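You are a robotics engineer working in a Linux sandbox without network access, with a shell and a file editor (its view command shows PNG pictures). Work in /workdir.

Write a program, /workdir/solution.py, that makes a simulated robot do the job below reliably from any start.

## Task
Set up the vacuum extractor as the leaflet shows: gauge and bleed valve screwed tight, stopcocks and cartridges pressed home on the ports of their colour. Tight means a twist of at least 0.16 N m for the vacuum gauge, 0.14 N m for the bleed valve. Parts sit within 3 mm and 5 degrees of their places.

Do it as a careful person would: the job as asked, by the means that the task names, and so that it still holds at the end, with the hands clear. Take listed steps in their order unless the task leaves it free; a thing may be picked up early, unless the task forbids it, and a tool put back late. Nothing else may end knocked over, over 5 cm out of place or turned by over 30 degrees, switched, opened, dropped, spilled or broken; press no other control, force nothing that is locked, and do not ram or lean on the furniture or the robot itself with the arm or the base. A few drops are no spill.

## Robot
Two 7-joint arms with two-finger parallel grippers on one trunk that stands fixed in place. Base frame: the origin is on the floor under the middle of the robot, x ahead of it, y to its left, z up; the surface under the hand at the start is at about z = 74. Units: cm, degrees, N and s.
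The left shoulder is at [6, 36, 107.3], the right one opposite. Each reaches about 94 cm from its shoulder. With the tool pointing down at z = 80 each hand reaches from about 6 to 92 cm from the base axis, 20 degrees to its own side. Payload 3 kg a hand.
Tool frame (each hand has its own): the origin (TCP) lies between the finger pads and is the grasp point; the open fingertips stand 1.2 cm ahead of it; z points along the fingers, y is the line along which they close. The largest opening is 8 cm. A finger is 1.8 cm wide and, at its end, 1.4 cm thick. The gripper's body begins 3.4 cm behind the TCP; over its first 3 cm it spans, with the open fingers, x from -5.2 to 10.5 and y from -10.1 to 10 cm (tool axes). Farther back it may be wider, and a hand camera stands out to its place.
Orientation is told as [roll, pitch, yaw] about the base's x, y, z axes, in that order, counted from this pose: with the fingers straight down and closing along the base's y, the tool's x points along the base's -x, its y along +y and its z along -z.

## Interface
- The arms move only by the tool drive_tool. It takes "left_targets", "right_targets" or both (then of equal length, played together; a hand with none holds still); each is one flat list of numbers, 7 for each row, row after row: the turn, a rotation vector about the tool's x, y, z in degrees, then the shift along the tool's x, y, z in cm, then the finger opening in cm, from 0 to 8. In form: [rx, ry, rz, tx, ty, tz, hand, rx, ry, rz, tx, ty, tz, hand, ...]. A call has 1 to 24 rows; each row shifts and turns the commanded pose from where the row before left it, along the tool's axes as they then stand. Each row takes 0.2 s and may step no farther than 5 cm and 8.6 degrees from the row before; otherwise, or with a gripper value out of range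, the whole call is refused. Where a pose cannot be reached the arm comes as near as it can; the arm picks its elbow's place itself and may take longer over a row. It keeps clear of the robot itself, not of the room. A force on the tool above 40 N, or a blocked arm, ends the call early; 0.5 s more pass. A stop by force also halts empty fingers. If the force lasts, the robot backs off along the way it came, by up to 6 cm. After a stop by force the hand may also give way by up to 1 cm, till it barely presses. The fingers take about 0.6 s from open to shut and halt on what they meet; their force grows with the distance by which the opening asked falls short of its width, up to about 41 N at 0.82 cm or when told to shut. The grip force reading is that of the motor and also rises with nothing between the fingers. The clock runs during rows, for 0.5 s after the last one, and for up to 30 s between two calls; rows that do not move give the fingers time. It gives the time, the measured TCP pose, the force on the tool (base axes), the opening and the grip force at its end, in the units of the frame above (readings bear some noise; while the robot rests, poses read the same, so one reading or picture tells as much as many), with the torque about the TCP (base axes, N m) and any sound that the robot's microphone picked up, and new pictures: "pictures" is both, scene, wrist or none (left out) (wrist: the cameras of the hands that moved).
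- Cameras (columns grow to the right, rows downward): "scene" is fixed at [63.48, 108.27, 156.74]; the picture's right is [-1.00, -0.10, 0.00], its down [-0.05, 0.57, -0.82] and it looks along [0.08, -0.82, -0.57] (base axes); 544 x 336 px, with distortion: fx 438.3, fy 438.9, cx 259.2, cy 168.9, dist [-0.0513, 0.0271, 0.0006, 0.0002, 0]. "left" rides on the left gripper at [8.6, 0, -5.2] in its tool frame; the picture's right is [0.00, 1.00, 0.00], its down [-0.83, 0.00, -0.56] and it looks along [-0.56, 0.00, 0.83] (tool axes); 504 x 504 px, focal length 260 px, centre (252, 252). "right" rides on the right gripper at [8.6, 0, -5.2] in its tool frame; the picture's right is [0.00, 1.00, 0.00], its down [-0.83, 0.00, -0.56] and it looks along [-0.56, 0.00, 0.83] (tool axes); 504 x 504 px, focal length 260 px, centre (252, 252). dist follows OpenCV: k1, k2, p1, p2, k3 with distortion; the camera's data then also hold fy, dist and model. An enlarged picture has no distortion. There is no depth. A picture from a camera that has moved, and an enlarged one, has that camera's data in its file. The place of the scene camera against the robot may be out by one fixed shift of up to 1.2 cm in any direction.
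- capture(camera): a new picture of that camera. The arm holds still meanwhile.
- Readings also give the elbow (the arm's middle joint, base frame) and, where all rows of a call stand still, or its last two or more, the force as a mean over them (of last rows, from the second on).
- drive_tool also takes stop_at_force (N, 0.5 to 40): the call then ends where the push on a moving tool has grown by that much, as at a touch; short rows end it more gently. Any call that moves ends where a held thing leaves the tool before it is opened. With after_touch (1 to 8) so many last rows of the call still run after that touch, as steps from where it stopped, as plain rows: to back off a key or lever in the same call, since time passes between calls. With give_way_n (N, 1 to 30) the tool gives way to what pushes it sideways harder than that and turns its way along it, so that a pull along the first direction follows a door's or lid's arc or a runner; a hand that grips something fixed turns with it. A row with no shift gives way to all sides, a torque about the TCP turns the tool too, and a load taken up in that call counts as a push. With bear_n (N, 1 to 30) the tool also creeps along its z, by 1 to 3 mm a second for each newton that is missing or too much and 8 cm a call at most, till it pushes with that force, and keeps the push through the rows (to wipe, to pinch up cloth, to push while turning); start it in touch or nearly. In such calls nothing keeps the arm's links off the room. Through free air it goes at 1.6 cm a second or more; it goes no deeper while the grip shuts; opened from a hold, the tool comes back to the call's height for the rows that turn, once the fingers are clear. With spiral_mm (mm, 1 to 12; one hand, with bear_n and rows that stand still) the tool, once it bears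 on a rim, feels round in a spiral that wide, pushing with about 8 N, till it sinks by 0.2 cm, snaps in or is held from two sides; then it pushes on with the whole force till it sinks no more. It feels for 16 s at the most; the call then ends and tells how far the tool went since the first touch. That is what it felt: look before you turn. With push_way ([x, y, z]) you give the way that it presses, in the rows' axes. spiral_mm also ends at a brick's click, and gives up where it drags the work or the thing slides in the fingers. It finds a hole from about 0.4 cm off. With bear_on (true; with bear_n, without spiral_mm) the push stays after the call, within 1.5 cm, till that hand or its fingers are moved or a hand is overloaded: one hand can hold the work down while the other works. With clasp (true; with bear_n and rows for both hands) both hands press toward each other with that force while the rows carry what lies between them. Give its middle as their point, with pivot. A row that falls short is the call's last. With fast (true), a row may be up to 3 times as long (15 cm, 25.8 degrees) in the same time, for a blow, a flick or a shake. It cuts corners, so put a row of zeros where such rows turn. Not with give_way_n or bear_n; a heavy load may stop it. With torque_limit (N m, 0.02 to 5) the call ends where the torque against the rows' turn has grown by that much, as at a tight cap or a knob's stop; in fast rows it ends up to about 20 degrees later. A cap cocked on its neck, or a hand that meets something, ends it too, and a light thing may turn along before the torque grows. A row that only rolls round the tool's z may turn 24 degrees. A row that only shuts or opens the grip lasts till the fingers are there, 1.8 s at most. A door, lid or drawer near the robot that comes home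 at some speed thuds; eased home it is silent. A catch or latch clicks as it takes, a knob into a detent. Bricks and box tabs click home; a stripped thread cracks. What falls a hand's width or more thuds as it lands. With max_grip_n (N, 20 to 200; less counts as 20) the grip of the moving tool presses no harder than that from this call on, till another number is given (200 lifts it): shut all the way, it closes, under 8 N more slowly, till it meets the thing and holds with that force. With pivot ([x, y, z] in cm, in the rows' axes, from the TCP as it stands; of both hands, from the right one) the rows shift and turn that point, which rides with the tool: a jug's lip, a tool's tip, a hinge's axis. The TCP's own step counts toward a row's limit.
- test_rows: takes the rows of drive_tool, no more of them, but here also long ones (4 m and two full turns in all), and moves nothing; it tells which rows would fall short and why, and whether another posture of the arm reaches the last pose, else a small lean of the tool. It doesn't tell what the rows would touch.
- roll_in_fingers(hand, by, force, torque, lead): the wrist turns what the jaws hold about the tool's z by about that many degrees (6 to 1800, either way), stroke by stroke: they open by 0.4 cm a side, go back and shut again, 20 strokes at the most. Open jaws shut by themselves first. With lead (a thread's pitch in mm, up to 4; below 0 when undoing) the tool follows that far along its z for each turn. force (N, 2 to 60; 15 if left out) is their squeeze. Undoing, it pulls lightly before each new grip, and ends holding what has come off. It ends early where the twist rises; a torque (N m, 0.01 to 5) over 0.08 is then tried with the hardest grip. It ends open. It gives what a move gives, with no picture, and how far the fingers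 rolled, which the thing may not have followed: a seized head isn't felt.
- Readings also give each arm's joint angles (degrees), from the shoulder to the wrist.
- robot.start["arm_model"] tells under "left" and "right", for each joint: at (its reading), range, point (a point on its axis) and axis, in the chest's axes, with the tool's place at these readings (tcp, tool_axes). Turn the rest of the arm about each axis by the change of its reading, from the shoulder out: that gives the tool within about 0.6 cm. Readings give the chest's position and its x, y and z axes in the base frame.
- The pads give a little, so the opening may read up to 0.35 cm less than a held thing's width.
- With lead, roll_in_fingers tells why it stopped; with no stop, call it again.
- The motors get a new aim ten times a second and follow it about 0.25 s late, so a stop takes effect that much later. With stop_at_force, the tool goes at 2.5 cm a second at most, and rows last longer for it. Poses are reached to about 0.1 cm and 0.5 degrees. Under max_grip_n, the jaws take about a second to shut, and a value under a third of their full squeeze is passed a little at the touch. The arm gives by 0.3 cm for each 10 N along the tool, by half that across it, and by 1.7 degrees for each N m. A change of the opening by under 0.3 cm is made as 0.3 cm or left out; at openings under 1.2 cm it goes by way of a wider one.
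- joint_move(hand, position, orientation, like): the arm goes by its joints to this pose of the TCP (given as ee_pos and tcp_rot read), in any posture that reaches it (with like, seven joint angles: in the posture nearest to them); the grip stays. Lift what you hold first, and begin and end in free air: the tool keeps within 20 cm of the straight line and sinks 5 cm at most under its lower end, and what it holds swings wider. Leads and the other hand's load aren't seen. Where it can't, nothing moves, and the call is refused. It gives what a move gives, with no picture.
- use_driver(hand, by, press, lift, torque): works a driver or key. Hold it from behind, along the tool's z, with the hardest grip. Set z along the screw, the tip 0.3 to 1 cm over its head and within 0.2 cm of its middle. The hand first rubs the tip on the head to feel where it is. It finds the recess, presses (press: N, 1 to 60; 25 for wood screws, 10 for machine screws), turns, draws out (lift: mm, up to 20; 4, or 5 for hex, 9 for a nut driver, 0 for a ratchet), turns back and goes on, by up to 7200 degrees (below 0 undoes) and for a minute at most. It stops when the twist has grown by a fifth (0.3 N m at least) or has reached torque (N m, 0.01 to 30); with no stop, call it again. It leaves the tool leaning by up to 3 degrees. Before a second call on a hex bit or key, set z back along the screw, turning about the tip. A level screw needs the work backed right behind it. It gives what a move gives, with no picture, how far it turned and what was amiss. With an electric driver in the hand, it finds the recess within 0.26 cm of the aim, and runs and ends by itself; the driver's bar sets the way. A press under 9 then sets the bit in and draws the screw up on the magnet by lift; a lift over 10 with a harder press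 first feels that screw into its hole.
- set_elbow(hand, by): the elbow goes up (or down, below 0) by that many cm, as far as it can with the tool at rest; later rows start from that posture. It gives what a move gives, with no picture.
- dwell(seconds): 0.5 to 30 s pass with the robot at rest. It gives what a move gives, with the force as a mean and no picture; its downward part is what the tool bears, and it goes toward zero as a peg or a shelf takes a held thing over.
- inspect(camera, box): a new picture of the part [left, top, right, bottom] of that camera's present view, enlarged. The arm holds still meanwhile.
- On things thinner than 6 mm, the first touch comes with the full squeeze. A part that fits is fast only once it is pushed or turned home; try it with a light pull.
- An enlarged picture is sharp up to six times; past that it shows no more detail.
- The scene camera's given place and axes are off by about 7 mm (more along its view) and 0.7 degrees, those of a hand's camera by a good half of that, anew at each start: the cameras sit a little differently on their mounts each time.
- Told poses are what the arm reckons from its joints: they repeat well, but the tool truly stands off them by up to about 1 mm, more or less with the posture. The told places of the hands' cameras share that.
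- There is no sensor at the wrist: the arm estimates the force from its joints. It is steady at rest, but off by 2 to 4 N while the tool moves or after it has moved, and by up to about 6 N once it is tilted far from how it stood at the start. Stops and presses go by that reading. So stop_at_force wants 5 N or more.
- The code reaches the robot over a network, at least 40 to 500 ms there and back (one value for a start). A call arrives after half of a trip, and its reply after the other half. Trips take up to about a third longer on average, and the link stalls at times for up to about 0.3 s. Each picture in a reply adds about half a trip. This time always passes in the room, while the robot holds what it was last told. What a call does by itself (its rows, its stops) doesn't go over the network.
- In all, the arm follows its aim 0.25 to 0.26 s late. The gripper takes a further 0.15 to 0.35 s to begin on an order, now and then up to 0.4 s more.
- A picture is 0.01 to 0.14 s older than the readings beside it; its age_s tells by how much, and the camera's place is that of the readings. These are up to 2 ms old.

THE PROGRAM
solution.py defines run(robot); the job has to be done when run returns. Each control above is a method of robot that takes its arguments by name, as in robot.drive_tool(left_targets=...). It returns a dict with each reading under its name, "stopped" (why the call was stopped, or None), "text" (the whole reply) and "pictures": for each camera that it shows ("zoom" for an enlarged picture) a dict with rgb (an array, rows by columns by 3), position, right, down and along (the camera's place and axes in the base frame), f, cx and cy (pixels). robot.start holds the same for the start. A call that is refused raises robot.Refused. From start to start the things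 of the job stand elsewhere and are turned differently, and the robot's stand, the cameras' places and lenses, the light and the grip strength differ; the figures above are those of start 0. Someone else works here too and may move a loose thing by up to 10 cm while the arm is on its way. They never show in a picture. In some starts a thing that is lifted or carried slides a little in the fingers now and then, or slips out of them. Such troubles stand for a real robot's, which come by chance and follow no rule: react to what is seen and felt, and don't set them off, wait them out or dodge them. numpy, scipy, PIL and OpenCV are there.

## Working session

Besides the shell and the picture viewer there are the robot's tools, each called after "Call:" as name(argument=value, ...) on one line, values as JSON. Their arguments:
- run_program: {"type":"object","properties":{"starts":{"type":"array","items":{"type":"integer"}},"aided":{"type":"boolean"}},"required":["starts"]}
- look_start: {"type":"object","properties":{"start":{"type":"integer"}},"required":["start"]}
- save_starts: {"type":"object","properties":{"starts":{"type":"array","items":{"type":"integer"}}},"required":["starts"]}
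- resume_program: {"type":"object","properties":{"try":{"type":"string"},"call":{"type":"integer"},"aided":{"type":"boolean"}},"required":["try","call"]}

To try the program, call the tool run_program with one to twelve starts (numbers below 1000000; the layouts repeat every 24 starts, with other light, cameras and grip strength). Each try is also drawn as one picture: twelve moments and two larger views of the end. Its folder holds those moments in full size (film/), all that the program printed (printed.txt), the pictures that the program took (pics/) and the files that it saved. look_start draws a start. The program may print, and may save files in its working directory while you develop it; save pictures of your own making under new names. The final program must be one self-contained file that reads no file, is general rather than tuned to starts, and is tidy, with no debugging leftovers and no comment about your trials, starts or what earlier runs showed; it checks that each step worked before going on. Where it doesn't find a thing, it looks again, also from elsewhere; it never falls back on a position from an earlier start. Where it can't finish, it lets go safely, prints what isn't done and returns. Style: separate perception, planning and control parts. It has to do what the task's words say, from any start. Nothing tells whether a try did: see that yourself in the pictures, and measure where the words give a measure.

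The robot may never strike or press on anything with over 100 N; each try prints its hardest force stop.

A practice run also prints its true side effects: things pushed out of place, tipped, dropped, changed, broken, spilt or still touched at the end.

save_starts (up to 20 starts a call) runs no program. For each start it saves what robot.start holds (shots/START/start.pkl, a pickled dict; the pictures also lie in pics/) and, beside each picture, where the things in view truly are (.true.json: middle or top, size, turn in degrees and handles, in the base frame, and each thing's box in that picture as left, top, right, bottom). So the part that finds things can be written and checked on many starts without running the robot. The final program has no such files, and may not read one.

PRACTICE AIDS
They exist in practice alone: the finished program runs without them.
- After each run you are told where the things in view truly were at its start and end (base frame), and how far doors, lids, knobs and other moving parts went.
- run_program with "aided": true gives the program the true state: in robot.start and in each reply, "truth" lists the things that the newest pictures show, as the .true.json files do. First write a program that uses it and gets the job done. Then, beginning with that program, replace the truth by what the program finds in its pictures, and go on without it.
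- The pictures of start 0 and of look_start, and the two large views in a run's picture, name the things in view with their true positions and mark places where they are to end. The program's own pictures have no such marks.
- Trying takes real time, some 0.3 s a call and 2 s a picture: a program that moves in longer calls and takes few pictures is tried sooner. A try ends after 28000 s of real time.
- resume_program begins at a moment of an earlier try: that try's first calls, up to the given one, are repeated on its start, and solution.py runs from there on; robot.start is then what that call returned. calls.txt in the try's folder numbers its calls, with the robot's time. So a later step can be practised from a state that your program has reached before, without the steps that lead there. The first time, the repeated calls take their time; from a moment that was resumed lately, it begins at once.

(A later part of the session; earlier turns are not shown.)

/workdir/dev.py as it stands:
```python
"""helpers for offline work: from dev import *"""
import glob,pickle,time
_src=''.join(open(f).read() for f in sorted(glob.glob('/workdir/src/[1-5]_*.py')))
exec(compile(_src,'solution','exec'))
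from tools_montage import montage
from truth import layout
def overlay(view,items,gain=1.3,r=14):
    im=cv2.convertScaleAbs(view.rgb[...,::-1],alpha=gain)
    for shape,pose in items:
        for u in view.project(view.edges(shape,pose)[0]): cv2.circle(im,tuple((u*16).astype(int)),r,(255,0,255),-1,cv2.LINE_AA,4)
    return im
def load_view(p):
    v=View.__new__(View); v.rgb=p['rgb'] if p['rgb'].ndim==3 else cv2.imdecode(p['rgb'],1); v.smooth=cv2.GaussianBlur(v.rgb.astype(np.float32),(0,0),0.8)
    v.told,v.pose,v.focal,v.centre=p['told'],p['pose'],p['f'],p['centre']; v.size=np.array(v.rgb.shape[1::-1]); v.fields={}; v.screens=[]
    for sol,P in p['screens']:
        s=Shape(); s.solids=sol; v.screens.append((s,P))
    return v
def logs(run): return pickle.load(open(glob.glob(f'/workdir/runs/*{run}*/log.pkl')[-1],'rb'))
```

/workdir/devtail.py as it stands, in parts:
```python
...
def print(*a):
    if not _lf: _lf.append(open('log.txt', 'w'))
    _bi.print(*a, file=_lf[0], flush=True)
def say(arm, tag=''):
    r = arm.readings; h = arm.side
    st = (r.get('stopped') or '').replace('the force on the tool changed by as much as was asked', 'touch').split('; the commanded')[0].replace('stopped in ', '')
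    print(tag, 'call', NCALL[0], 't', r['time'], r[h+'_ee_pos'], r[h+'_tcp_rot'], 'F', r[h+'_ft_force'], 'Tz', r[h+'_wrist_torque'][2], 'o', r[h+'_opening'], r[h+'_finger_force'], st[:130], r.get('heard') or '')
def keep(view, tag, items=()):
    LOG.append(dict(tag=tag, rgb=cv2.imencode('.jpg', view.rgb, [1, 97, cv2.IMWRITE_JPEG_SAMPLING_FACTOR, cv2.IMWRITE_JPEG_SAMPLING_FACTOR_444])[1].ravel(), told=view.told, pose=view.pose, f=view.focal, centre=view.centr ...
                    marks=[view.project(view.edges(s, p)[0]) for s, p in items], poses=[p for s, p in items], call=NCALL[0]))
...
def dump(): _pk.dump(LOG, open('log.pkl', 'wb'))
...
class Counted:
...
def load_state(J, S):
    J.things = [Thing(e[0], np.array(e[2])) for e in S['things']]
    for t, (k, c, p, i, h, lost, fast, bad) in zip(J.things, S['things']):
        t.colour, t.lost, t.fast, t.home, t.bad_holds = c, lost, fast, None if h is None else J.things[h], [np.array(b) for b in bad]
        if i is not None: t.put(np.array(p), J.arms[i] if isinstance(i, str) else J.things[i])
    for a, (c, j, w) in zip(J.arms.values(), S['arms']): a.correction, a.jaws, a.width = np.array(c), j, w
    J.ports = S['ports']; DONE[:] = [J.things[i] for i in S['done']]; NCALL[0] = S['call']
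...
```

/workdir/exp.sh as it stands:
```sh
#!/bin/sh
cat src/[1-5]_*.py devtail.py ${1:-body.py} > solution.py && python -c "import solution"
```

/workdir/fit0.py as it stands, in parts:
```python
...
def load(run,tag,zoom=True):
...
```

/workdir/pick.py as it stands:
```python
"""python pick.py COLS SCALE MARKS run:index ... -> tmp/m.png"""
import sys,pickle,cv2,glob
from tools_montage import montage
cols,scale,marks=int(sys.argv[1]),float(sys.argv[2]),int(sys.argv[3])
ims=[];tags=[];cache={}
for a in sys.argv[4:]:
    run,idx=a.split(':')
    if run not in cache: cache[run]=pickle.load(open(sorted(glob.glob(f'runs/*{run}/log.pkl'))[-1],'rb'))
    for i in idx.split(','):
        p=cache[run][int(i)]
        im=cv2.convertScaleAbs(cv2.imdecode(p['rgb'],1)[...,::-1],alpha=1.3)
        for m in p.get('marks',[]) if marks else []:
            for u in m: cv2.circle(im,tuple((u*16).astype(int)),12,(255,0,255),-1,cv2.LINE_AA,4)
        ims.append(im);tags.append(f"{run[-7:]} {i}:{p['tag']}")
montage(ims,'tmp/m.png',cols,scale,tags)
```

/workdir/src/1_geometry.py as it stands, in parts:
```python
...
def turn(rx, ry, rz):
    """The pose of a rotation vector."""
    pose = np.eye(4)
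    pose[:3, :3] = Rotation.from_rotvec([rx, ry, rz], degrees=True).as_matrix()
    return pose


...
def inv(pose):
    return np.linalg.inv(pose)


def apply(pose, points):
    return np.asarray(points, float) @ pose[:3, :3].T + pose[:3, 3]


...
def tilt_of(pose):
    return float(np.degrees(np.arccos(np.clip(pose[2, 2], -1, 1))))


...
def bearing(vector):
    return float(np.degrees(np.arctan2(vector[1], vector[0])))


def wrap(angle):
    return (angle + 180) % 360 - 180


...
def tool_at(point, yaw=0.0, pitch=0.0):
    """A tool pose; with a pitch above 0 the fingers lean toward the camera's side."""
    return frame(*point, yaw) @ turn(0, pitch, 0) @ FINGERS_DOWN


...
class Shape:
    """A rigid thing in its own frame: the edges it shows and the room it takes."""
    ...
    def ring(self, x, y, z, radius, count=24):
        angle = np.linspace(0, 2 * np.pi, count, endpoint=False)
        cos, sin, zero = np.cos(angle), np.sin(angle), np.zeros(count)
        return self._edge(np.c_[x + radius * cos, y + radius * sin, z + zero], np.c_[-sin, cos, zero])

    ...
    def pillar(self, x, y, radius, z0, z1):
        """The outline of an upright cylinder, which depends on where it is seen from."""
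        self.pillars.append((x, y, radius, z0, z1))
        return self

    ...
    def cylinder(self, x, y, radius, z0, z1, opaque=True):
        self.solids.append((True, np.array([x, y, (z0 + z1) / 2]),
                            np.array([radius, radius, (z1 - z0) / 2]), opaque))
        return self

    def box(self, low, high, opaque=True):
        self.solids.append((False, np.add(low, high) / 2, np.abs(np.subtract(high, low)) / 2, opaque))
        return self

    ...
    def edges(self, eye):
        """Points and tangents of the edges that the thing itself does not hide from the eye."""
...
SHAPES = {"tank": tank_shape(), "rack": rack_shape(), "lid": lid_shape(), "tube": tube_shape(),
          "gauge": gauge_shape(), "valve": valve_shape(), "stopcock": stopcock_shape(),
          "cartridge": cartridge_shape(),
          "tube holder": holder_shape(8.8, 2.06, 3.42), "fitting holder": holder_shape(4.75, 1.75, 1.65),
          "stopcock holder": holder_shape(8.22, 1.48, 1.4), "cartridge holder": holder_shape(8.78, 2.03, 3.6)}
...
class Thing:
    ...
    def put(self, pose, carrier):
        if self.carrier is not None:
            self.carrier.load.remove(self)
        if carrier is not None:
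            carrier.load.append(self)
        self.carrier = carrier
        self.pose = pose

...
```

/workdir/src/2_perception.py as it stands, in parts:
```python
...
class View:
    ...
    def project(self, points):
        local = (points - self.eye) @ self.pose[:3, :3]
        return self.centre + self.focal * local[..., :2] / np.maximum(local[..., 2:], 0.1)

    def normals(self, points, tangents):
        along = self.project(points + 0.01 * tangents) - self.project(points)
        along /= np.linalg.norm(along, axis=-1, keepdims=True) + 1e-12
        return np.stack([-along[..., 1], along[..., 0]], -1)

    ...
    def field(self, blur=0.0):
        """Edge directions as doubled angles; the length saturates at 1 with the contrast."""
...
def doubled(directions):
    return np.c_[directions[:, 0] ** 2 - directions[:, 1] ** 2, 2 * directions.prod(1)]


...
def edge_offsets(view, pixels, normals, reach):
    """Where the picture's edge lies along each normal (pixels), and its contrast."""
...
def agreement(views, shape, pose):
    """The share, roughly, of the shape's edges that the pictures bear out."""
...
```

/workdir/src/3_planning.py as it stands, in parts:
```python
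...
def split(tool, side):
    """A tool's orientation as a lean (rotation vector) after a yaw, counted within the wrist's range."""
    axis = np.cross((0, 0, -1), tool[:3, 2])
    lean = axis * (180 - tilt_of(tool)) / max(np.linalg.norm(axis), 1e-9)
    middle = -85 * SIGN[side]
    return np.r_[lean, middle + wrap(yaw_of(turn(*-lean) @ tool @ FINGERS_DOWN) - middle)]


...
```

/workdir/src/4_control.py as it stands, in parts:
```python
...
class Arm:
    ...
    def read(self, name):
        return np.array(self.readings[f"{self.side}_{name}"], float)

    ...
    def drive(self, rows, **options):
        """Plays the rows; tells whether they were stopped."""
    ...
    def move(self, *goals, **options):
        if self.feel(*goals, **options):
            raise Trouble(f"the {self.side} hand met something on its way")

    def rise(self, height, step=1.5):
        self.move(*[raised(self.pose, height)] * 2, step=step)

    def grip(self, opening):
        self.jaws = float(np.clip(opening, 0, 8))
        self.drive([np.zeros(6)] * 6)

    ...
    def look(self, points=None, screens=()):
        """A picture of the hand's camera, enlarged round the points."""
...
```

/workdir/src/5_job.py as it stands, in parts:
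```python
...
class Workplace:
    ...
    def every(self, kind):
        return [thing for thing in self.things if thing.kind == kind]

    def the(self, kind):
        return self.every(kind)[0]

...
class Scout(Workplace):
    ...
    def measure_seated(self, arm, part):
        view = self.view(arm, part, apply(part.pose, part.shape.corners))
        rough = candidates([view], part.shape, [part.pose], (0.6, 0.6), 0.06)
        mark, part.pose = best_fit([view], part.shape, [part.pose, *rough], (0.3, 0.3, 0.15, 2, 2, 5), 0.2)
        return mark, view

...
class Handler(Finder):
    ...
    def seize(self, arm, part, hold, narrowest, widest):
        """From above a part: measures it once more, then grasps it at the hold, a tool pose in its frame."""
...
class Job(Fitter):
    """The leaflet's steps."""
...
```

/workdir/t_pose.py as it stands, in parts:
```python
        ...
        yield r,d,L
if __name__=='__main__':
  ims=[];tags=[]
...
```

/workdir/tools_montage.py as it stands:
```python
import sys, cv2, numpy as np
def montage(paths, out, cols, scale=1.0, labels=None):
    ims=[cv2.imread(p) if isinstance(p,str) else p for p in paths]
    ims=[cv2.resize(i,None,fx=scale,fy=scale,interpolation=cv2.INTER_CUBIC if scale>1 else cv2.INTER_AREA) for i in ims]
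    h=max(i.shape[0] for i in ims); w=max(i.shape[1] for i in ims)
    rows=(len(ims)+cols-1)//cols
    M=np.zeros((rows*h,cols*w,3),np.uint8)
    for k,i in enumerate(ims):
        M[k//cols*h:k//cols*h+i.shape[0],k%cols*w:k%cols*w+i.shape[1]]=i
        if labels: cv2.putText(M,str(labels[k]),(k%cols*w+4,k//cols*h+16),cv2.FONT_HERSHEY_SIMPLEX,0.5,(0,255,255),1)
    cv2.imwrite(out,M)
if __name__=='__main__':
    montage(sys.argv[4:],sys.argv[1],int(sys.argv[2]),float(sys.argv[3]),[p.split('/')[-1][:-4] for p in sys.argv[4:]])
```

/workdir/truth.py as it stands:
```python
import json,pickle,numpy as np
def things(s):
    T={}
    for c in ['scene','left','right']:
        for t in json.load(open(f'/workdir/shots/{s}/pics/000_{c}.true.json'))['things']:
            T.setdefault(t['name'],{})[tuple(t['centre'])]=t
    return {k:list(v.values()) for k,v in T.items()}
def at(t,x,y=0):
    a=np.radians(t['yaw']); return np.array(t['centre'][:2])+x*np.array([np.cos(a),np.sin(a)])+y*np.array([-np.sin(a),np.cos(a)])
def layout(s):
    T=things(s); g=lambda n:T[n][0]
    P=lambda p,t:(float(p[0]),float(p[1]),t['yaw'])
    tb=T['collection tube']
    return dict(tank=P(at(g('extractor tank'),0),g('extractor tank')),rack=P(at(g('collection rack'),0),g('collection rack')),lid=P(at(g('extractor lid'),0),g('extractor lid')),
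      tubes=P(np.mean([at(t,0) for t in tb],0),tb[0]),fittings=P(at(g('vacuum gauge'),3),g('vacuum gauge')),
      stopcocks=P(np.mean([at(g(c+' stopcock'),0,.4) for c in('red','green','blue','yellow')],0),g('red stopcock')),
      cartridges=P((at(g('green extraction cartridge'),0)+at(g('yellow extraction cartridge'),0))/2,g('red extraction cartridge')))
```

```bash
cd /workdir && python pick.py 3 0.7 1 023_start56:70,72,74,64,66,68; grep -h "measure_held .* stopcock" runs/023*/log.txt | awk '{print $5}' | tr '\n' ' '; echo; grep -h "measure_seated .* stopcock" runs/023*/log.txt | awk '{print $5}' | tr '\n' ' '
```

```text
0.79 0.68 0.71 0.81 0.82 0.75 0.82 0.89 0.84 0.87 0.73 0.64 0.58 0.59 0.59 0.60 0.60 0.83 0.80 0.77 0.87 0.71 0.58 0.83 0.79 0.79 0.78 0.78 0.78 0.83 0.79 0.75 0.87 0.87 0.86 0.90 0.82 0.84 0.73 0.79 0.82 0.83 0.73 0.79 0.86 0.87 0.77 0.83 0.80 0.71 0.76 0.82 0.79 0.74 0.74 0.76 
0.82 0.82 0.83 0.88 0.86 0.85 0.87 0.89 0.89 0.91 0.83 0.92 0.89 0.87 0.74 0.91 0.84 0.88 0.88 0.92 0.80 0.85 0.85 0.85 0.89 0.89 0.94 0.92 0.80 0.80 0.82 0.84 0.86 0.87 0.84 0.90 0.87 0.87 0.87 0.91 0.84 0.87 0.88 0.89 0.84 0.85 0.82 0.88 
```

View /workdir/tmp/m.png

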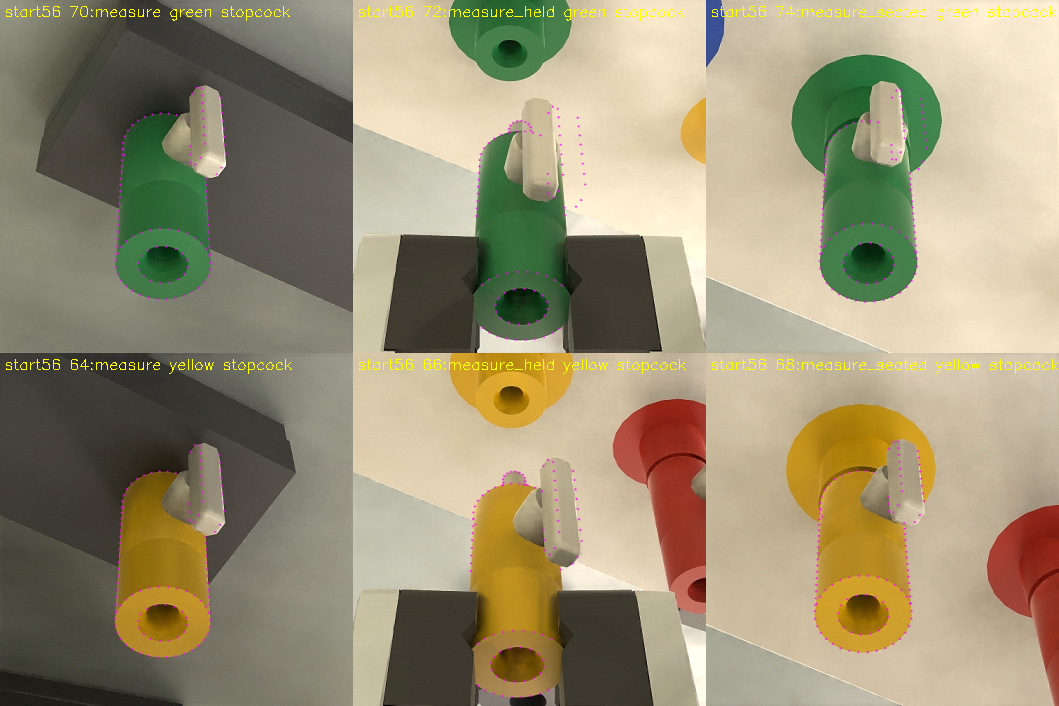

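```bash
cd /workdir && cat > tmp/t_spin.py <<'EOF'
from dev import *
import sys
S=SHAPES['stopcock']
out=[]
for run in sorted(glob.glob('runs/023*')):
    L=pickle.load(open(run+'/log.pkl','rb'))
    for i,p in enumerate(L):
        if 'stopcock' in p['tag'] and p['tag'].startswith(('measure_held','measure_seated')) and 'holder' not in p['tag']:
            v=load_view(p); P=p['poses'][0]
            A=np.arange(-60,60.1,1.5)
            m=np.array([agreement([v],S,P@turn(0,0,a)) for a in A])
            b=m.argmax(); far=np.abs(A-A[b])>7
            eye=apply(inv(P),v.eye)
            out.append('%s:%d %s eye%.0f best %.1f m %.2f +%.2f (2nd %.0f)'%(run[-2:],i,p['tag'][8:12],bearing(eye),A[b],m[b],m[b]-m[far].max(),A[far][m[far].argmax()]))
for a,b in zip(out[::2],out[1::2]): print(a,' | ',b)
EOF
OMP_NUM_THREADS=1 python -c "exec(open('tmp/t_spin.py').read())"
```

```text
48:63 held eye1 best -1.5 m 0.81 +0.01 (2nd 10)  |  48:65 seat eye1 best 0.0 m 0.81 +0.03 (2nd 9)
48:69 held eye-119 best 1.5 m 0.69 +0.04 (2nd 60)  |  48:71 seat eye-120 best 0.0 m 0.81 +0.06 (2nd 14)
48:75 held eye-61 best -1.5 m 0.71 +0.03 (2nd -60)  |  48:77 seat eye-61 best 0.0 m 0.83 +0.03 (2nd -12)
48:81 held eye1 best -1.5 m 0.82 +0.02 (2nd 10)  |  48:83 seat eye1 best 0.0 m 0.87 +0.02 (2nd 10)
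53:61 held eye3 best -3.0 m 0.85 +0.02 (2nd 14)  |  53:63 seat eye3 best 0.0 m 0.85 +0.05 (2nd 12)
53:67 held eye-59 best 0.0 m 0.74 +0.05 (2nd -58)  |  53:69 seat eye-59 best 0.0 m 0.84 +0.06 (2nd -12)
53:73 held eye-61 best 0.0 m 0.80 +0.08 (2nd -60)  |  53:75 seat eye-60 best 0.0 m 0.86 +0.09 (2nd -12)
53:79 held eye3 best -3.0 m 0.90 +0.02 (2nd -52)  |  53:81 seat eye2 best 0.0 m 0.88 +0.03 (2nd 12)
55:60 held eye3 best -9.0 m 0.86 +0.01 (2nd -2)  |  55:62 seat eye4 best 0.0 m 0.88 +0.04 (2nd 12)
55:66 held eye2 best -1.5 m 0.90 +0.03 (2nd -9)  |  55:68 seat eye3 best 0.0 m 0.90 +0.03 (2nd 12)
55:72 held eye-118 best 0.0 m 0.73 +0.07 (2nd 60)  |  55:74 seat eye-118 best 0.0 m 0.83 +0.08 (2nd 14)
55:93 held eye18 best -1.5 m 0.65 +0.01 (2nd -57)  |  55:102 held eye-0 best -9.0 m 0.66 +0.07 (2nd -18)
55:111 held eye14 best 3.0 m 0.64 +0.04 (2nd -51)  |  55:116 held eye2 best -6.0 m 0.66 +0.07 (2nd 3)
55:121 held eye-0 best -9.0 m 0.65 +0.05 (2nd 0)  |  55:126 held eye-1 best -7.5 m 0.66 +0.06 (2nd 0)
55:131 held eye-7 best -1.5 m 0.84 +0.01 (2nd 6)  |  55:132 held eye-5 best -3.0 m 0.82 +0.00 (2nd 12)
55:140 held eye3 best -6.0 m 0.81 +0.03 (2nd 9)  |  55:142 seat eye4 best 1.5 m 0.92 +0.03 (2nd 12)
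56:60 held eye2 best -3.0 m 0.89 +0.03 (2nd 8)  |  56:62 seat eye3 best 0.0 m 0.88 +0.03 (2nd 12)
56:66 held eye-60 best 1.5 m 0.76 +0.04 (2nd -57)  |  56:68 seat eye-61 best 0.0 m 0.86 +0.04 (2nd -12)
56:72 held eye-61 best 18.0 m 0.74 +0.05 (2nd -58)  |  56:74 seat eye-63 best 13.5 m 0.83 +0.08 (2nd 27)
56:78 held eye1 best -1.5 m 0.86 +0.02 (2nd 15)  |  56:80 seat eye3 best -1.5 m 0.91 +0.03 (2nd 12)
59:60 held eye-1 best -3.0 m 0.82 +0.01 (2nd 10)  |  59:62 seat eye1 best 0.0 m 0.83 +0.03 (2nd 10)
59:66 held eye0 best -6.0 m 0.84 +0.01 (2nd 9)  |  59:68 seat eye-1 best 0.0 m 0.88 +0.02 (2nd 8)
59:72 held eye-61 best 0.0 m 0.77 +0.02 (2nd -60)  |  59:74 seat eye-61 best 0.0 m 0.88 +0.07 (2nd -12)
59:78 held eye0 best 9.0 m 0.81 +0.00 (2nd -2)  |  59:80 seat eye1 best 0.0 m 0.92 +0.05 (2nd 9)
60:60 held eye4 best -6.0 m 0.79 +0.03 (2nd 14)  |  60:62 seat eye5 best -1.5 m 0.80 +0.04 (2nd 12)
60:66 held eye4 best -1.5 m 0.86 +0.06 (2nd -51)  |  60:68 seat eye4 best -3.0 m 0.85 +0.02 (2nd 9)
60:72 held eye4 best -1.5 m 0.81 +0.03 (2nd 10)  |  60:74 seat eye5 best 0.0 m 0.84 +0.05 (2nd -60)
60:78 held eye4 best -3.0 m 0.79 +0.05 (2nd 15)  |  60:80 seat eye4 best 0.0 m 0.84 +0.05 (2nd 12)
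62:60 held eye-0 best -1.5 m 0.88 +0.01 (2nd 12)  |  62:62 seat eye-0 best 0.0 m 0.88 +0.04 (2nd -8)
62:66 held eye-2 best 7.5 m 0.90 +0.00 (2nd -3)  |  62:68 seat eye-1 best 0.0 m 0.88 +0.04 (2nd 14)
62:72 held eye0 best 7.5 m 0.89 +0.00 (2nd -3)  |  62:74 seat eye1 best 0.0 m 0.94 +0.04 (2nd 10)
62:78 held eye-0 best -1.5 m 0.92 +0.02 (2nd 10)  |  62:80 seat eye-1 best 0.0 m 0.91 +0.04 (2nd 9)
64:62 held eye0 best -1.5 m 0.84 +0.02 (2nd -9)  |  64:64 seat eye0 best 0.0 m 0.79 +0.02 (2nd 8)
64:68 held eye61 best -42.0 m 0.86 +0.00 (2nd -20)  |  64:70 seat eye60 best -36.0 m 0.84 +0.01 (2nd -27)
64:74 held eye-59 best 0.0 m 0.73 +0.01 (2nd -58)  |  64:76 seat eye-59 best 0.0 m 0.82 +0.07 (2nd -12)
64:80 held eye0 best -1.5 m 0.81 +0.02 (2nd 10)  |  64:82 seat eye-1 best 0.0 m 0.84 +0.03 (2nd 10)
66:63 held eye-1 best 9.0 m 0.84 +0.01 (2nd -6)  |  66:65 seat eye0 best 0.0 m 0.85 +0.03 (2nd 8)
66:69 held eye-0 best -9.0 m 0.85 +0.00 (2nd 9)  |  66:71 seat eye0 best 0.0 m 0.86 +0.03 (2nd 10)
66:75 held eye-62 best -1.5 m 0.74 +0.06 (2nd -60)  |  66:77 seat eye-61 best 0.0 m 0.83 +0.06 (2nd -14)
66:81 held eye-2 best -1.5 m 0.80 +0.00 (2nd 8)  |  66:83 seat eye-2 best 0.0 m 0.89 +0.04 (2nd 8)
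67:63 held eye3 best -1.5 m 0.85 +0.01 (2nd -10)  |  67:65 seat eye3 best 0.0 m 0.86 +0.04 (2nd 14)
67:69 held eye62 best -22.5 m 0.86 +0.00 (2nd -45)  |  67:71 seat eye61 best -33.0 m 0.90 +0.01 (2nd -26)
67:75 held eye-61 best 0.0 m 0.77 +0.04 (2nd -60)  |  67:77 seat eye-60 best 0.0 m 0.87 +0.08 (2nd -14)
67:81 held eye1 best -3.0 m 0.85 +0.01 (2nd 8)  |  67:83 seat eye1 best 0.0 m 0.90 +0.05 (2nd 8)
68:63 held eye2 best -1.5 m 0.80 +0.02 (2nd 12)  |  68:65 seat eye3 best 0.0 m 0.83 +0.05 (2nd 12)
68:69 held eye-118 best 0.0 m 0.70 +0.04 (2nd 60)  |  68:71 seat eye-118 best 0.0 m 0.86 +0.11 (2nd 12)
68:75 held eye-60 best 0.0 m 0.75 +0.05 (2nd -56)  |  68:77 seat eye-60 best 0.0 m 0.87 +0.08 (2nd -12)
68:81 held eye1 best 0.0 m 0.81 +0.02 (2nd 8)  |  68:83 seat eye1 best 0.0 m 0.88 +0.04 (2nd 12)
70:60 held eye1 best -1.5 m 0.80 +0.02 (2nd 8)  |  70:62 seat eye1 best 0.0 m 0.83 +0.02 (2nd 8)
70:66 held eye-60 best 0.0 m 0.73 +0.04 (2nd -60)  |  70:68 seat eye-60 best 0.0 m 0.84 +0.04 (2nd -12)
70:72 held eye-60 best 0.0 m 0.74 +0.03 (2nd -60)  |  70:74 seat eye-59 best 0.0 m 0.81 +0.04 (2nd -12)
70:78 held eye-2 best -1.5 m 0.79 +0.02 (2nd 9)  |  70:80 seat eye-2 best 0.0 m 0.88 +0.05 (2nd 10)
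```

```bash
cd /workdir && cat > tmp/b_twist.py <<EOF

STATE = $(python -c "import pickle;print(repr(pickle.load(open('runs/023_start56/states.pkl','rb'))[241]))")
def run(robot):
    J = Job(Counted(robot)); load_state(J, STATE); arm = J.arms['right']
    part = [p for p in J.every('stopcock') if p.colour == 'green'][0]
    def snap(tag):
        say(arm, tag); J.measure_seated(arm, part) if not arm.load else keep(arm.look(), tag)
        r = robot.capture(camera='scene')
        print('   ', [(t['name'][:14], t['centre'], t['yaw'], t['tilt']) for t in r.get('truth', []) if 'lid' in t['name'] or 'green s' in t['name']])
    spot = part.pose
    part.pose = part.pose @ turn(0, 0, 16)
    snap('start')
    hold = tool_at((0, 0, 4.08), 120)
    J.seize(arm, part, hold, 0.7, 1.5); snap('held')
    goal = spot @ hold
    arm.move(goal, goal); snap('twisted')
    part.put(part.pose, J.the('lid')); arm.grip(2.1); arm.rise(4); snap('released')
    arm.drive([np.zeros(6)] * 20); snap('later')
    dump()
EOF
./exp.sh tmp/b_twist.py
```

```text
(no output)
```

Call:
resume_program(try="023_start56", call=241, aided=true)

```text
start 56: the program ran to its end; ended at 648 s after 19 calls; force stops 0; side effects: none; picture: runs/026_start56/film.png
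truly, at the start (base frame, cm): extractor tank middle [76.8, 2.2, 79.8], turned -73.0 degrees; collection rack middle [60.1, 36.4, 79.0], turned -99.0 degrees; collection tube middle [84.9, 41.5, 79.3], turned -98.0 degrees; collection tube middle [84.3, 37.0, 79.3], turned -98.0 degrees; collection tube middle [83.7, 32.6, 79.3], turned -98.0 degrees; collection tube middle [83.1, 28.1, 79.3], turned -98.0 degrees; extractor lid middle [63.0, -28.0, 76.6], turned -98.0 degrees; vacuum gauge middle [70.7, 35.8, 76.5], turned -65.0 degrees; bleed valve middle [73.2, 30.3, 76.4], turned -65.0 degrees; red stopcock middle [73.8, -27.4, 76.3], turned -85.0 degrees; yellow stopcock middle [72.9, -18.5, 76.3], turned -85.0 degrees; green stopcock middle [74.2, -31.9, 76.3], turned -85.0 degrees; blue stopcock middle [73.4, -22.9, 76.3], turned -85.0 degrees; red extraction cartridge middle [82.2, -20.0, 78.2], turned -69.0 degrees; yellow extraction cartridge middle [85.3, -28.5, 78.2], turned -69.0 degrees; green extraction cartridge middle [80.6, -15.8, 78.2], turned -69.0 degrees
truly, at the end (base frame, cm): extractor tank middle [68.0, 4.9, 79.8], turned -70.0 degrees; collection rack middle [68.1, 4.9, 80.0], turned -70.0 degrees; collection tube middle [67.1, 7.6, 80.2], turned -81.0 degrees; collection tube middle [69.0, 2.3, 80.2], turned -69.0 degrees; collection tube middle [65.8, 11.1, 80.2], turned -60.0 degrees; collection tube middle [70.4, -1.2, 80.2], turned -59.0 degrees; extractor lid middle [68.0, 4.9, 85.9], turned -70.0 degrees; vacuum gauge middle [64.5, 14.7, 89.4], turned -68.0 degrees; bleed valve middle [71.5, -4.9, 89.3], turned -60.0 degrees; red stopcock middle [65.4, 11.0, 88.7], turned -71.0 degrees; yellow stopcock middle [66.6, 7.4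, 88.7], turned -71.0 degrees; green stopcock middle [68.6, 2.0, 88.7], turned -54.0 degrees; blue stopcock middle [73.4, -22.9, 76.3], turned -84.0 degrees; red extraction cartridge middle [82.2, -20.0, 78.2], turned -69.0 degrees; yellow extraction cartridge middle [85.3, -28.5, 78.2], turned -69.0 degrees; green extraction cartridge middle [80.6, -15.8, 78.2], turned -69.0 degrees
```

```bash
cd /workdir && cut -c1-230 runs/026_start56/log.txt; python pick.py 3 0.6 1 026_start56:0,1,2,3,4,5
```

```text
start call 241 t 631.2 [69.22, 2.54, 94.86] [0.5, 4.9, 48.7] F [-0.4, -3.1, 0.5] Tz 0.02 o 2.12 0.1  
  [0] measure_seated green stopcock 0.78 (69.01 2.34 86.94 | yaw -53.15 tilt 0.25) change [-0.02 -0.02 -0.  ] rot [ 0.23 -0.11  0.96] 
    [('extractor lid', [68.0, 5.0, 85.9], -70.0, 0), ('green stopcock', [68.7, 2.1, 88.7], -53.0, 0)]
  [1] measure green stopcock 0.88 (69.04 2.34 86.94 | yaw -53.16 tilt 0.23) change [ 0.02  0.01 -0.  ] rot [-0.01  0.03 -0.02] green
    grasp green stopcock o 1.0 call 247
held call 247 t 637.8 [69.02, 2.4, 91.0] [0.0, 0.0, 66.8] F [-0.7, -0.5, 0.9] Tz 0.09 o 1.0 42.2  
    [('extractor lid', [68.0, 5.0, 85.9], -70.0, 0), ('green stopcock', [68.6, 2.1, 88.7], -53.0, 0)]
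twisted call 249 t 639.4 [69.02, 2.34, 91.01] [0.0, -0.3, 50.8] F [-6.0, -0.1, 1.8] Tz 0.41 o 1.08 42.1  
    [('extractor lid', [68.0, 4.9, 85.9], -70.0, 0), ('green stopcock', [68.6, 2.0, 88.7], -55.0, 0)]
released call 252 t 643.0 [69.08, 2.36, 95.09] [0.0, -0.3, 50.3] F [-0.7, -1.0, -0.3] Tz -0.03 o 2.08 0.1  
  [4] measure_seated green stopcock 0.76 (68.94 2.27 86.92 | yaw -68.94 tilt 0.30) change [-0.02 -0.09 -0.03] rot [-0.19 -0.13  0.23] 
    [('extractor lid', [68.0, 4.9, 85.9], -70.0, 0), ('green stopcock', [68.6, 2.0, 88.7], -54.0, 0)]
later call 254 t 648.0 [69.09, 2.35, 95.07] [0.0, -0.3, 50.3] F [-0.7, -0.9, -0.5] Tz -0.03 o 2.08 0.0  
  [5] measure_seated green stopcock 0.76 (68.94 2.28 86.93 | yaw -69.76 tilt 0.27) change [-0.01  0.    0.  ] rot [-0.02  0.01 -0.83] 
    [('extractor lid', [68.0, 4.9, 85.9], -70.0, 0), ('green stopcock', [68.6, 2.0, 88.7], -54.0, 0)]
```

View /workdir/tmp/m.png

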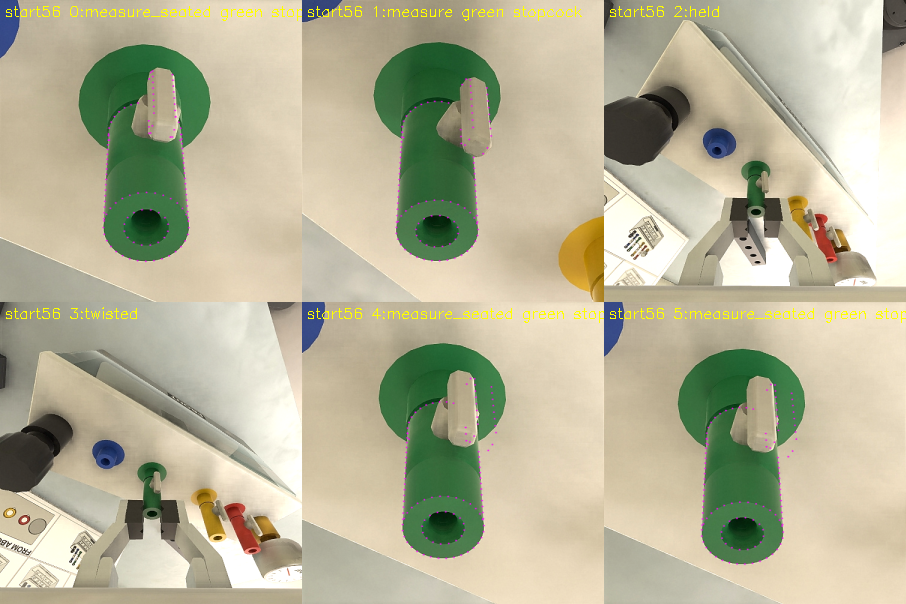

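```bash
cd /workdir && sed -n 223,234p runs/023_start56/calls.txt | tr '\n' ';'; cat > tmp/b_twist.py <<EOF

def run(robot):
    J = Job(Counted(robot)); arm = J.arms['right']; arm.jaws = 2.1
    def snap(tag):
        say(arm, tag); keep(arm.look(apply(arm.pose, Shape().ring(0, 0, 1.5, 2.2).points)), tag)
        r = robot.capture(camera='scene')
        print('   ', [(t['name'][:14], t['centre'], t['yaw'], t['tilt']) for t in r.get('truth', []) if 'green s' in t['name']])
    snap('start')
    arm.grip(0); snap('closed')
    arm.rise(1.2); snap('up')
    dump()
EOF
./exp.sh tmp/b_twist.py; grep -h -A5 "grasp .* stopcock" runs/023*/log.txt | grep "drive" | sed -E 's/.* o ([0-9.]+) ([0-9.]+) .*/\1:\2/' | sort | uniq | tr '\n' ' '
```

```text
223 602.6 s inspect;224 607.3 s drive_tool;225 607.4 s inspect;226 609.0 s drive_tool;227 609.0 s inspect;228 610.0 s drive_tool;229 611.5 s drive_tool;230 613.7 s drive_tool;231 615.2 s drive_tool;232 620.1 s drive_tool;233 620.2 s inspect;234 621.4 s inspect;0.0:26.9 0.99:24.7 0.99:27.0 0.99:28.0 0.99:34.1 0.99:35.0 0.99:36.7 0.99:37.2 1.01:24.9 1.01:26.5 1.01:35.3 1.01:37.2 1.02:21.6 1.02:22.2 1.02:22.3 1.02:26.5 1.02:27.6 1.02:27.7 1.02:28.2 1.02:33.9 1.02:34.0 1.02:34.2 1.02:35.0 1.02:35.3 1.03:24.6 1.03:25.4 1.04:25.9 1.04:26.9 1.0:25.8 1.0:26.3 1.0:34.1 1.0:34.3 1.0:34.5 1.0:41.3 1.0:41.8 1.0:42.0 1.0:42.1 1.0:42.2 1.0:42.4 1.0:42.6 1.0:43.5 1.0:43.6 1.0:43.9 1.1:41.7 1.88:34.8 1.88:35.1 1.88:35.7 1.9:34.9 1.9:35.0 1.9:35.1 1.9:35.2 1.9:35.3 1.9:35.8 
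```

Call:
resume_program(try="023_start56", call=229, aided=true)

```text
start 56: the program ran to its end; ended at 615 s after 8 calls; force stops 0; side effects: vm tap green is still touched; picture: runs/027_start56/film.png
truly, at the start (base frame, cm): extractor tank middle [76.8, 2.2, 79.8], turned -73.0 degrees; collection rack middle [60.1, 36.4, 79.0], turned -99.0 degrees; collection tube middle [84.9, 41.5, 79.3], turned -98.0 degrees; collection tube middle [84.3, 37.0, 79.3], turned -98.0 degrees; collection tube middle [83.7, 32.6, 79.3], turned -98.0 degrees; collection tube middle [83.1, 28.1, 79.3], turned -98.0 degrees; extractor lid middle [63.0, -28.0, 76.6], turned -98.0 degrees; vacuum gauge middle [70.7, 35.8, 76.5], turned -65.0 degrees; bleed valve middle [73.2, 30.3, 76.4], turned -65.0 degrees; red stopcock middle [73.8, -27.4, 76.3], turned -85.0 degrees; yellow stopcock middle [72.9, -18.5, 76.3], turned -85.0 degrees; green stopcock middle [74.2, -31.9, 76.3], turned -85.0 degrees; blue stopcock middle [73.4, -22.9, 76.3], turned -85.0 degrees; red extraction cartridge middle [82.2, -20.0, 78.2], turned -69.0 degrees; yellow extraction cartridge middle [85.3, -28.5, 78.2], turned -69.0 degrees; green extraction cartridge middle [80.6, -15.8, 78.2], turned -69.0 degrees
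truly, at the end (base frame, cm): extractor tank middle [68.0, 4.9, 79.8], turned -70.0 degrees; collection rack middle [68.1, 4.9, 80.0], turned -70.0 degrees; collection tube middle [67.1, 7.6, 80.2], turned -81.0 degrees; collection tube middle [69.0, 2.3, 80.2], turned -70.0 degrees; collection tube middle [65.8, 11.1, 80.2], turned -60.0 degrees; collection tube middle [70.4, -1.2, 80.2], turned -59.0 degrees; extractor lid middle [68.0, 5.0, 85.9], turned -70.0 degrees; vacuum gauge middle [64.5, 14.7, 89.4], turned -68.0 degrees; bleed valve middle [71.6, -4.8, 89.3], turned -60.0 degrees; red stopcock middle [65.4, 11.0, 88.7], turned -70.0 degrees; yellow stopcock middle [66.7, 7.5, 88.7], turned -70.0 degrees; green stopcock middle [74.2, -31.9, 77.6], turned -83.0 degrees; blue stopcock middle [73.4, -22.9, 76.3], turned -85.0 degrees; red extraction cartridge middle [82.2, -20.0, 78.2], turned -69.0 degrees; yellow extraction cartridge middle [85.3, -28.5, 78.2], turned -69.0 degrees; green extraction cartridge middle [80.6, -15.8, 78.2], turned -69.0 degrees
```

```bash
cd /workdir && cut -c1-230 runs/027_start56/log.txt; python pick.py 3 0.7 0 027_start56:0,1,2
```

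```text
start call 0 t 611.5 [74.7, -31.84, 78.58] [0.0, -0.1, 35.4] F [-0.9, -1.1, 1.9] Tz 0.15 o 2.12 0.0  
    [('green stopcock', [74.3, -31.9, 76.3], -84.0, 0)]
closed call 2 t 613.9 [74.7, -31.84, 78.59] [0.0, -0.1, 35.4] F [-0.7, -1.3, 1.9] Tz 0.15 o 1.0 42.6  
    [('green stopcock', [74.2, -31.9, 76.4], -83.0, 1)]
up call 4 t 615.1 [74.65, -31.83, 79.75] [0.0, -0.1, 35.4] F [0.1, -0.4, 2.5] Tz 0.02 o 1.0 41.6  
    [('green stopcock', [74.2, -31.9, 77.6], -83.0, 1)]
```

View /workdir/tmp/m.png

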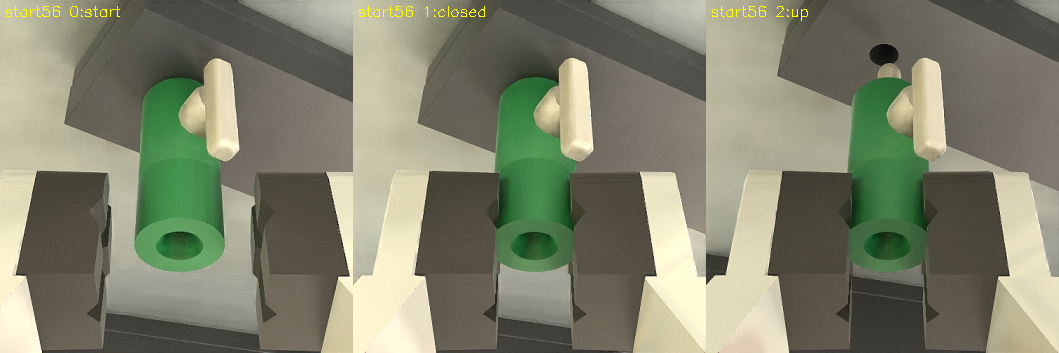

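```bash
cd /workdir && cat > tmp/t_spin.py <<'EOF'
from dev import *
import sys
def shape(r=0.185,y=-1.205,z0=1.1,z1=2.65,top=2.72,neck=True):
    s = Shape().ring(0, 0, 3.49, 0.622, 32).ring(0, 0, 3.49, 0.323, 16).ring(0, 0, 0.864, 0.622, 32)
    s.pillar(0, 0, 0.62, 0.9, 3.4).ring(0, 0, 0.05, 0.177, 16).pillar(0, 0, 0.184, 0.1, 0.7)
    s.pillar(0,y,r,z0,z1)
    s.cylinder(0, 0, 0.615, 0.8, 3.49).cylinder(0, 0, 0.18, 0, 0.8)
    return s.cylinder(0,y,r-0.01,1.0,2.72).box((-0.28, -1.0, 1.35), (0.28, -0.5, 1.95))
V=[]
for run in sorted(glob.glob('runs/023*')):
    L=pickle.load(open(run+'/log.pkl','rb'))
    for i,p in enumerate(L):
        if 'stopcock' in p['tag'] and p['tag'].startswith(('measure ','measure_seated')) and 'holder' not in p['tag'] and tilt_of(p['poses'][0])<3:
            V.append((run[-2:],i,p['tag'],load_view(p),p['poses'][0]))
# silhouette offsets of the lever by bearing
rows=[]
for run,i,tag,v,P in V:
    eye=apply(inv(P),v.eye); b=bearing(eye)
    if (run,i)==('56',74) or b>20: continue
    d=eye[:2]-(0,-1.205); d/=np.linalg.norm(d); n=np.array([-d[1],d[0]])
    o=[]
    for sgn in (1,-1):
        pts=np.array([[*(np.array([0,-1.205])+sgn*0.185*n),z] for z in np.linspace(2.1,2.55,6)])
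        W=apply(P,pts); px=v.project(W); nn=v.project(apply(P,pts+np.r_[sgn*0.01*n,0]))-px; sc=np.linalg.norm(nn,axis=1).mean()/0.01
        N=v.normals(W,np.tile(P[:3,2],(6,1))); N*=np.sign((N*nn).sum(1))[:,None]
        off,c=edge_offsets(v,px,N,10); o.append(0.185+np.median(off)/sc)
    rows.append((round(b/60)*60,tag.startswith('measure '),*o))
rows=np.array(rows)
for b in np.unique(rows[:,0]):
    for k in (0,1):
        m=(rows[:,0]==b)&(rows[:,1]==k); print(b,k,m.sum(),np.median(rows[m,2:],0).round(3),rows[m,2:].std(0).round(3))
pickle.dump([(r,i,t,P) for r,i,t,v,P in V],open('tmp/spin_idx.pkl','wb'))
EOF
OMP_NUM_THREADS=1 python -c "exec(open('tmp/t_spin.py').read())"; python - <<'EOF'
from dev import *
ims=[]
for run,i in (('023_start48',62),('023_start48',68),('023_start48',74),('023_start64',67),('023_start48',65),('023_start48',71),('023_start48',77),('023_start64',70)):
    p=logs(run)[i]; v=load_view(p); P=p['poses'][0]; c=v.project(apply(P,(0,-0.9,1.9))).astype(int)
    im=cv2.convertScaleAbs(v.rgb[...,::-1],alpha=1.3); im=cv2.copyMakeBorder(im,130,130,130,130,0)[c[1]:c[1]+260,c[0]:c[0]+260]
    ims.append(cv2.resize(im,None,fx=1.2,fy=1.2))
montage(ims,'tmp/m.png',4,1,['']*8)
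EOF
```

```text
-120.0 0 3 [0.225 0.22 ] [0.006 0.003]
-120.0 1 3 [0.234 0.221] [0.    0.002]
-60.0 0 11 [0.22  0.216] [0.002 0.009]
-60.0 1 12 [0.22  0.233] [0.007 0.004]
0.0 0 31 [0.214 0.194] [0.009 0.004]
0.0 1 32 [0.203 0.212] [0.017 0.011]
```

View /workdir/tmp/m.png

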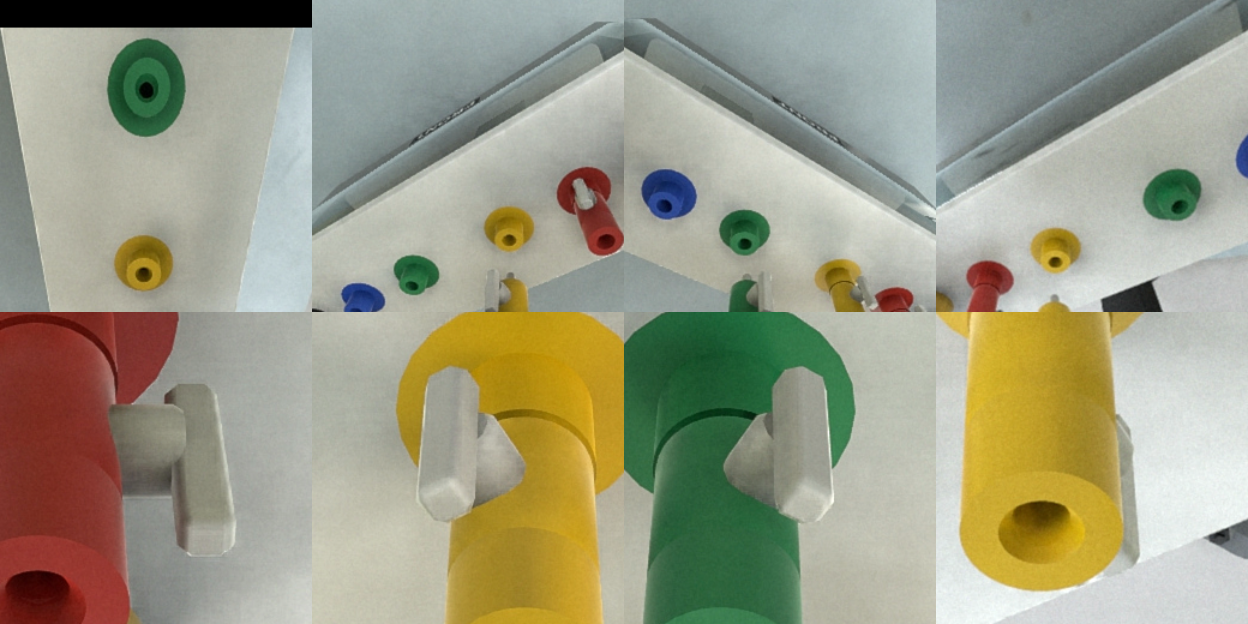

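```bash
cd /workdir && cat > tmp/t_spin.py <<'EOF'
from dev import *
import sys
def shape(zt=2.7,zb=1.05,r=0.215,y=-1.2):
    s = Shape().ring(0, 0, 3.49, 0.622, 32).ring(0, 0, 3.49, 0.323, 16).ring(0, 0, 0.864, 0.622, 32)
    s.pillar(0, 0, 0.62, 0.9, 3.4).ring(0, 0, 0.05, 0.177, 16).pillar(0, 0, 0.184, 0.1, 0.7)
    s.pillar(0,y,r,zb,zt).ring(0,y,zt,r,16).ring(0,y,zb,r,16)
    s.cylinder(0, 0, 0.615, 0.8, 3.49).cylinder(0, 0, 0.18, 0, 0.8)
    return s.cylinder(0,y,r,zb,zt).box((-0.28, -1.0, 1.4), (0.28, -0.5, 1.95))
def evidence(views, shape, pose, base=0.35, blur=0):
    t=0
    for view in views:
        points, tangents = view.edges(shape, pose)
        if len(points):
            seen = cv2.remap(view.field(blur), np.float32(view.project(points))[None], None, cv2.INTER_LINEAR)[0]
            t+=((seen * doubled(view.normals(points, tangents))).sum(1)-base).sum()
    return t
V=[]
for run in sorted(glob.glob('runs/023*')):
    L=pickle.load(open(run+'/log.pkl','rb'))
    for i,p in enumerate(L):
        if 'stopcock' in p['tag'] and p['tag'].startswith(('measure ','measure_seated','measure_held')) and 'holder' not in p['tag'] and tilt_of(p['poses'][0])<6 and not (run[-2:]=='55' and 80<i<135):
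            V.append((run[-2:],i,p['tag'],load_view(p),p['poses'][0]))
if __name__=='__main__':
  for zt,zb in ((2.6,0.9),(2.65,1.0),(2.7,1.05),(2.75,1.1),(2.8,1.15)):
    a=Shape().ring(0,-1.2,zt,0.215,16); b=Shape().ring(0,-1.2,zb,0.215,16); a.solids=b.solids=shape(zt,zb).solids
    print(zt,zb,[np.mean([evidence([v],s,P,0) for r,i,t,v,P in V if 'held' not in t]).round(2) for s in (a,b)])
EOF
cp tmp/t_spin.py t_spin.py; OMP_NUM_THREADS=1 python t_spin.py
```

```text
2.6 0.9 [np.float64(2.59), np.float64(-0.01)]
2.65 1.0 [np.float64(4.73), np.float64(1.65)]
2.7 1.05 [np.float64(6.13), np.float64(5.27)]
2.75 1.1 [np.float64(3.07), np.float64(4.28)]
2.8 1.15 [np.float64(1.73), np.float64(2.3)]
```

```bash
cd /workdir && cat > tmp/t_spin2.py <<'EOF'
from t_spin import *
S=shape(2.69,1.07)
A=np.arange(-180,180,3)
for base,blur in ((0.3,0),(0.25,1.5)):
  res={}
  for r,i,t,v,P in V:
    m=np.array([evidence([v],S,P@turn(0,0,a),base,blur) for a in A]); b=m.argmax(); far=np.abs(wrap(A-A[b]))>25; near=np.abs(wrap(A-A[b]))>7
    e=round(bearing(apply(inv(P),v.eye))/60)*60
    res.setdefault((t.split()[0],e),[]).append((A[b],m[b]-m[far].max(),m[b]-m[near].max()))
  print(base,blur)
  for k,x in sorted(res.items()):
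    x=np.array(x); print(' ',k,len(x),'spins',dict(zip(*[y.tolist() for y in np.unique(x[:,0].astype(int),return_counts=True)])),'margin far min/med %.1f %.1f near %.1f %.1f'%(x[:,1].min(),np.median(x[:,1]),x[:,2].min(),np.median(x[:,2])))
EOF
OMP_NUM_THREADS=1 python -c "exec(open('tmp/t_spin2.py').read())"
```

```text
0.3 0
  ('measure', -120) 3 spins {0: 3} margin far min/med 17.1 18.3 near 17.1 18.3
  ('measure', -60) 12 spins {0: 12} margin far min/med 8.0 13.8 near 8.0 13.8
  ('measure', 0) 32 spins {0: 32} margin far min/med 4.4 10.2 near 4.4 10.2
  ('measure', 60) 2 spins {-6: 1, 0: 1} margin far min/med 1.2 2.7 near 1.2 2.7
  ('measure_held', -120) 3 spins {0: 3} margin far min/med 4.0 5.8 near 4.0 5.8
  ('measure_held', -60) 12 spins {0: 11, 18: 1} margin far min/med 5.3 15.0 near 5.3 15.0
  ('measure_held', 0) 31 spins {-3: 3, 0: 28} margin far min/med 1.3 7.4 near 1.3 7.4
  ('measure_held', 60) 2 spins {-6: 1, 0: 1} margin far min/med 0.8 0.9 near 0.8 0.9
  ('measure_seated', -120) 3 spins {0: 3} margin far min/med 15.0 16.4 near 15.0 16.4
  ('measure_seated', -60) 12 spins {0: 11, 15: 1} margin far min/med 12.4 18.3 near 12.4 18.3
  ('measure_seated', 0) 31 spins {0: 30, 3: 1} margin far min/med 1.3 4.8 near 1.3 4.8
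  ('measure_seated', 60) 2 spins {0: 2} margin far min/med 2.4 3.9 near 2.4 3.9
0.25 1.5
  ('measure', -120) 3 spins {0: 3} margin far min/med 15.3 15.5 near 15.3 15.5
  ('measure', -60) 12 spins {0: 12} margin far min/med 8.4 11.0 near 8.4 11.0
  ('measure', 0) 32 spins {0: 32} margin far min/med 3.1 6.6 near 3.1 6.6
  ('measure', 60) 2 spins {-6: 2} margin far min/med 0.5 1.9 near 0.5 1.9
  ('measure_held', -120) 3 spins {0: 3} margin far min/med 3.4 4.4 near 3.4 4.4
  ('measure_held', -60) 12 spins {0: 11, 18: 1} margin far min/med 4.5 11.3 near 4.5 11.3
  ('measure_held', 0) 31 spins {-3: 3, 0: 28} margin far min/med 2.4 6.0 near 2.4 5.5
  ('measure_held', 60) 2 spins {-6: 1, 0: 1} margin far min/med 0.2 0.8 near 0.2 0.8
  ('measure_seated', -120) 3 spins {0: 3} margin far min/med 11.9 12.9 near 11.9 12.9
  ('measure_seated', -60) 12 spins {0: 11, 15: 1} margin far min/med 10.1 12.9 near 10.1 12.9
  ('measure_seated', 0) 31 spins {0: 30, 3: 1} margin far min/med 1.0 4.6 near 1.0 4.6
  ('measure_seated', 60) 2 spins {0: 2} margin far min/med 0.9 2.7 near 0.9 2.7
```

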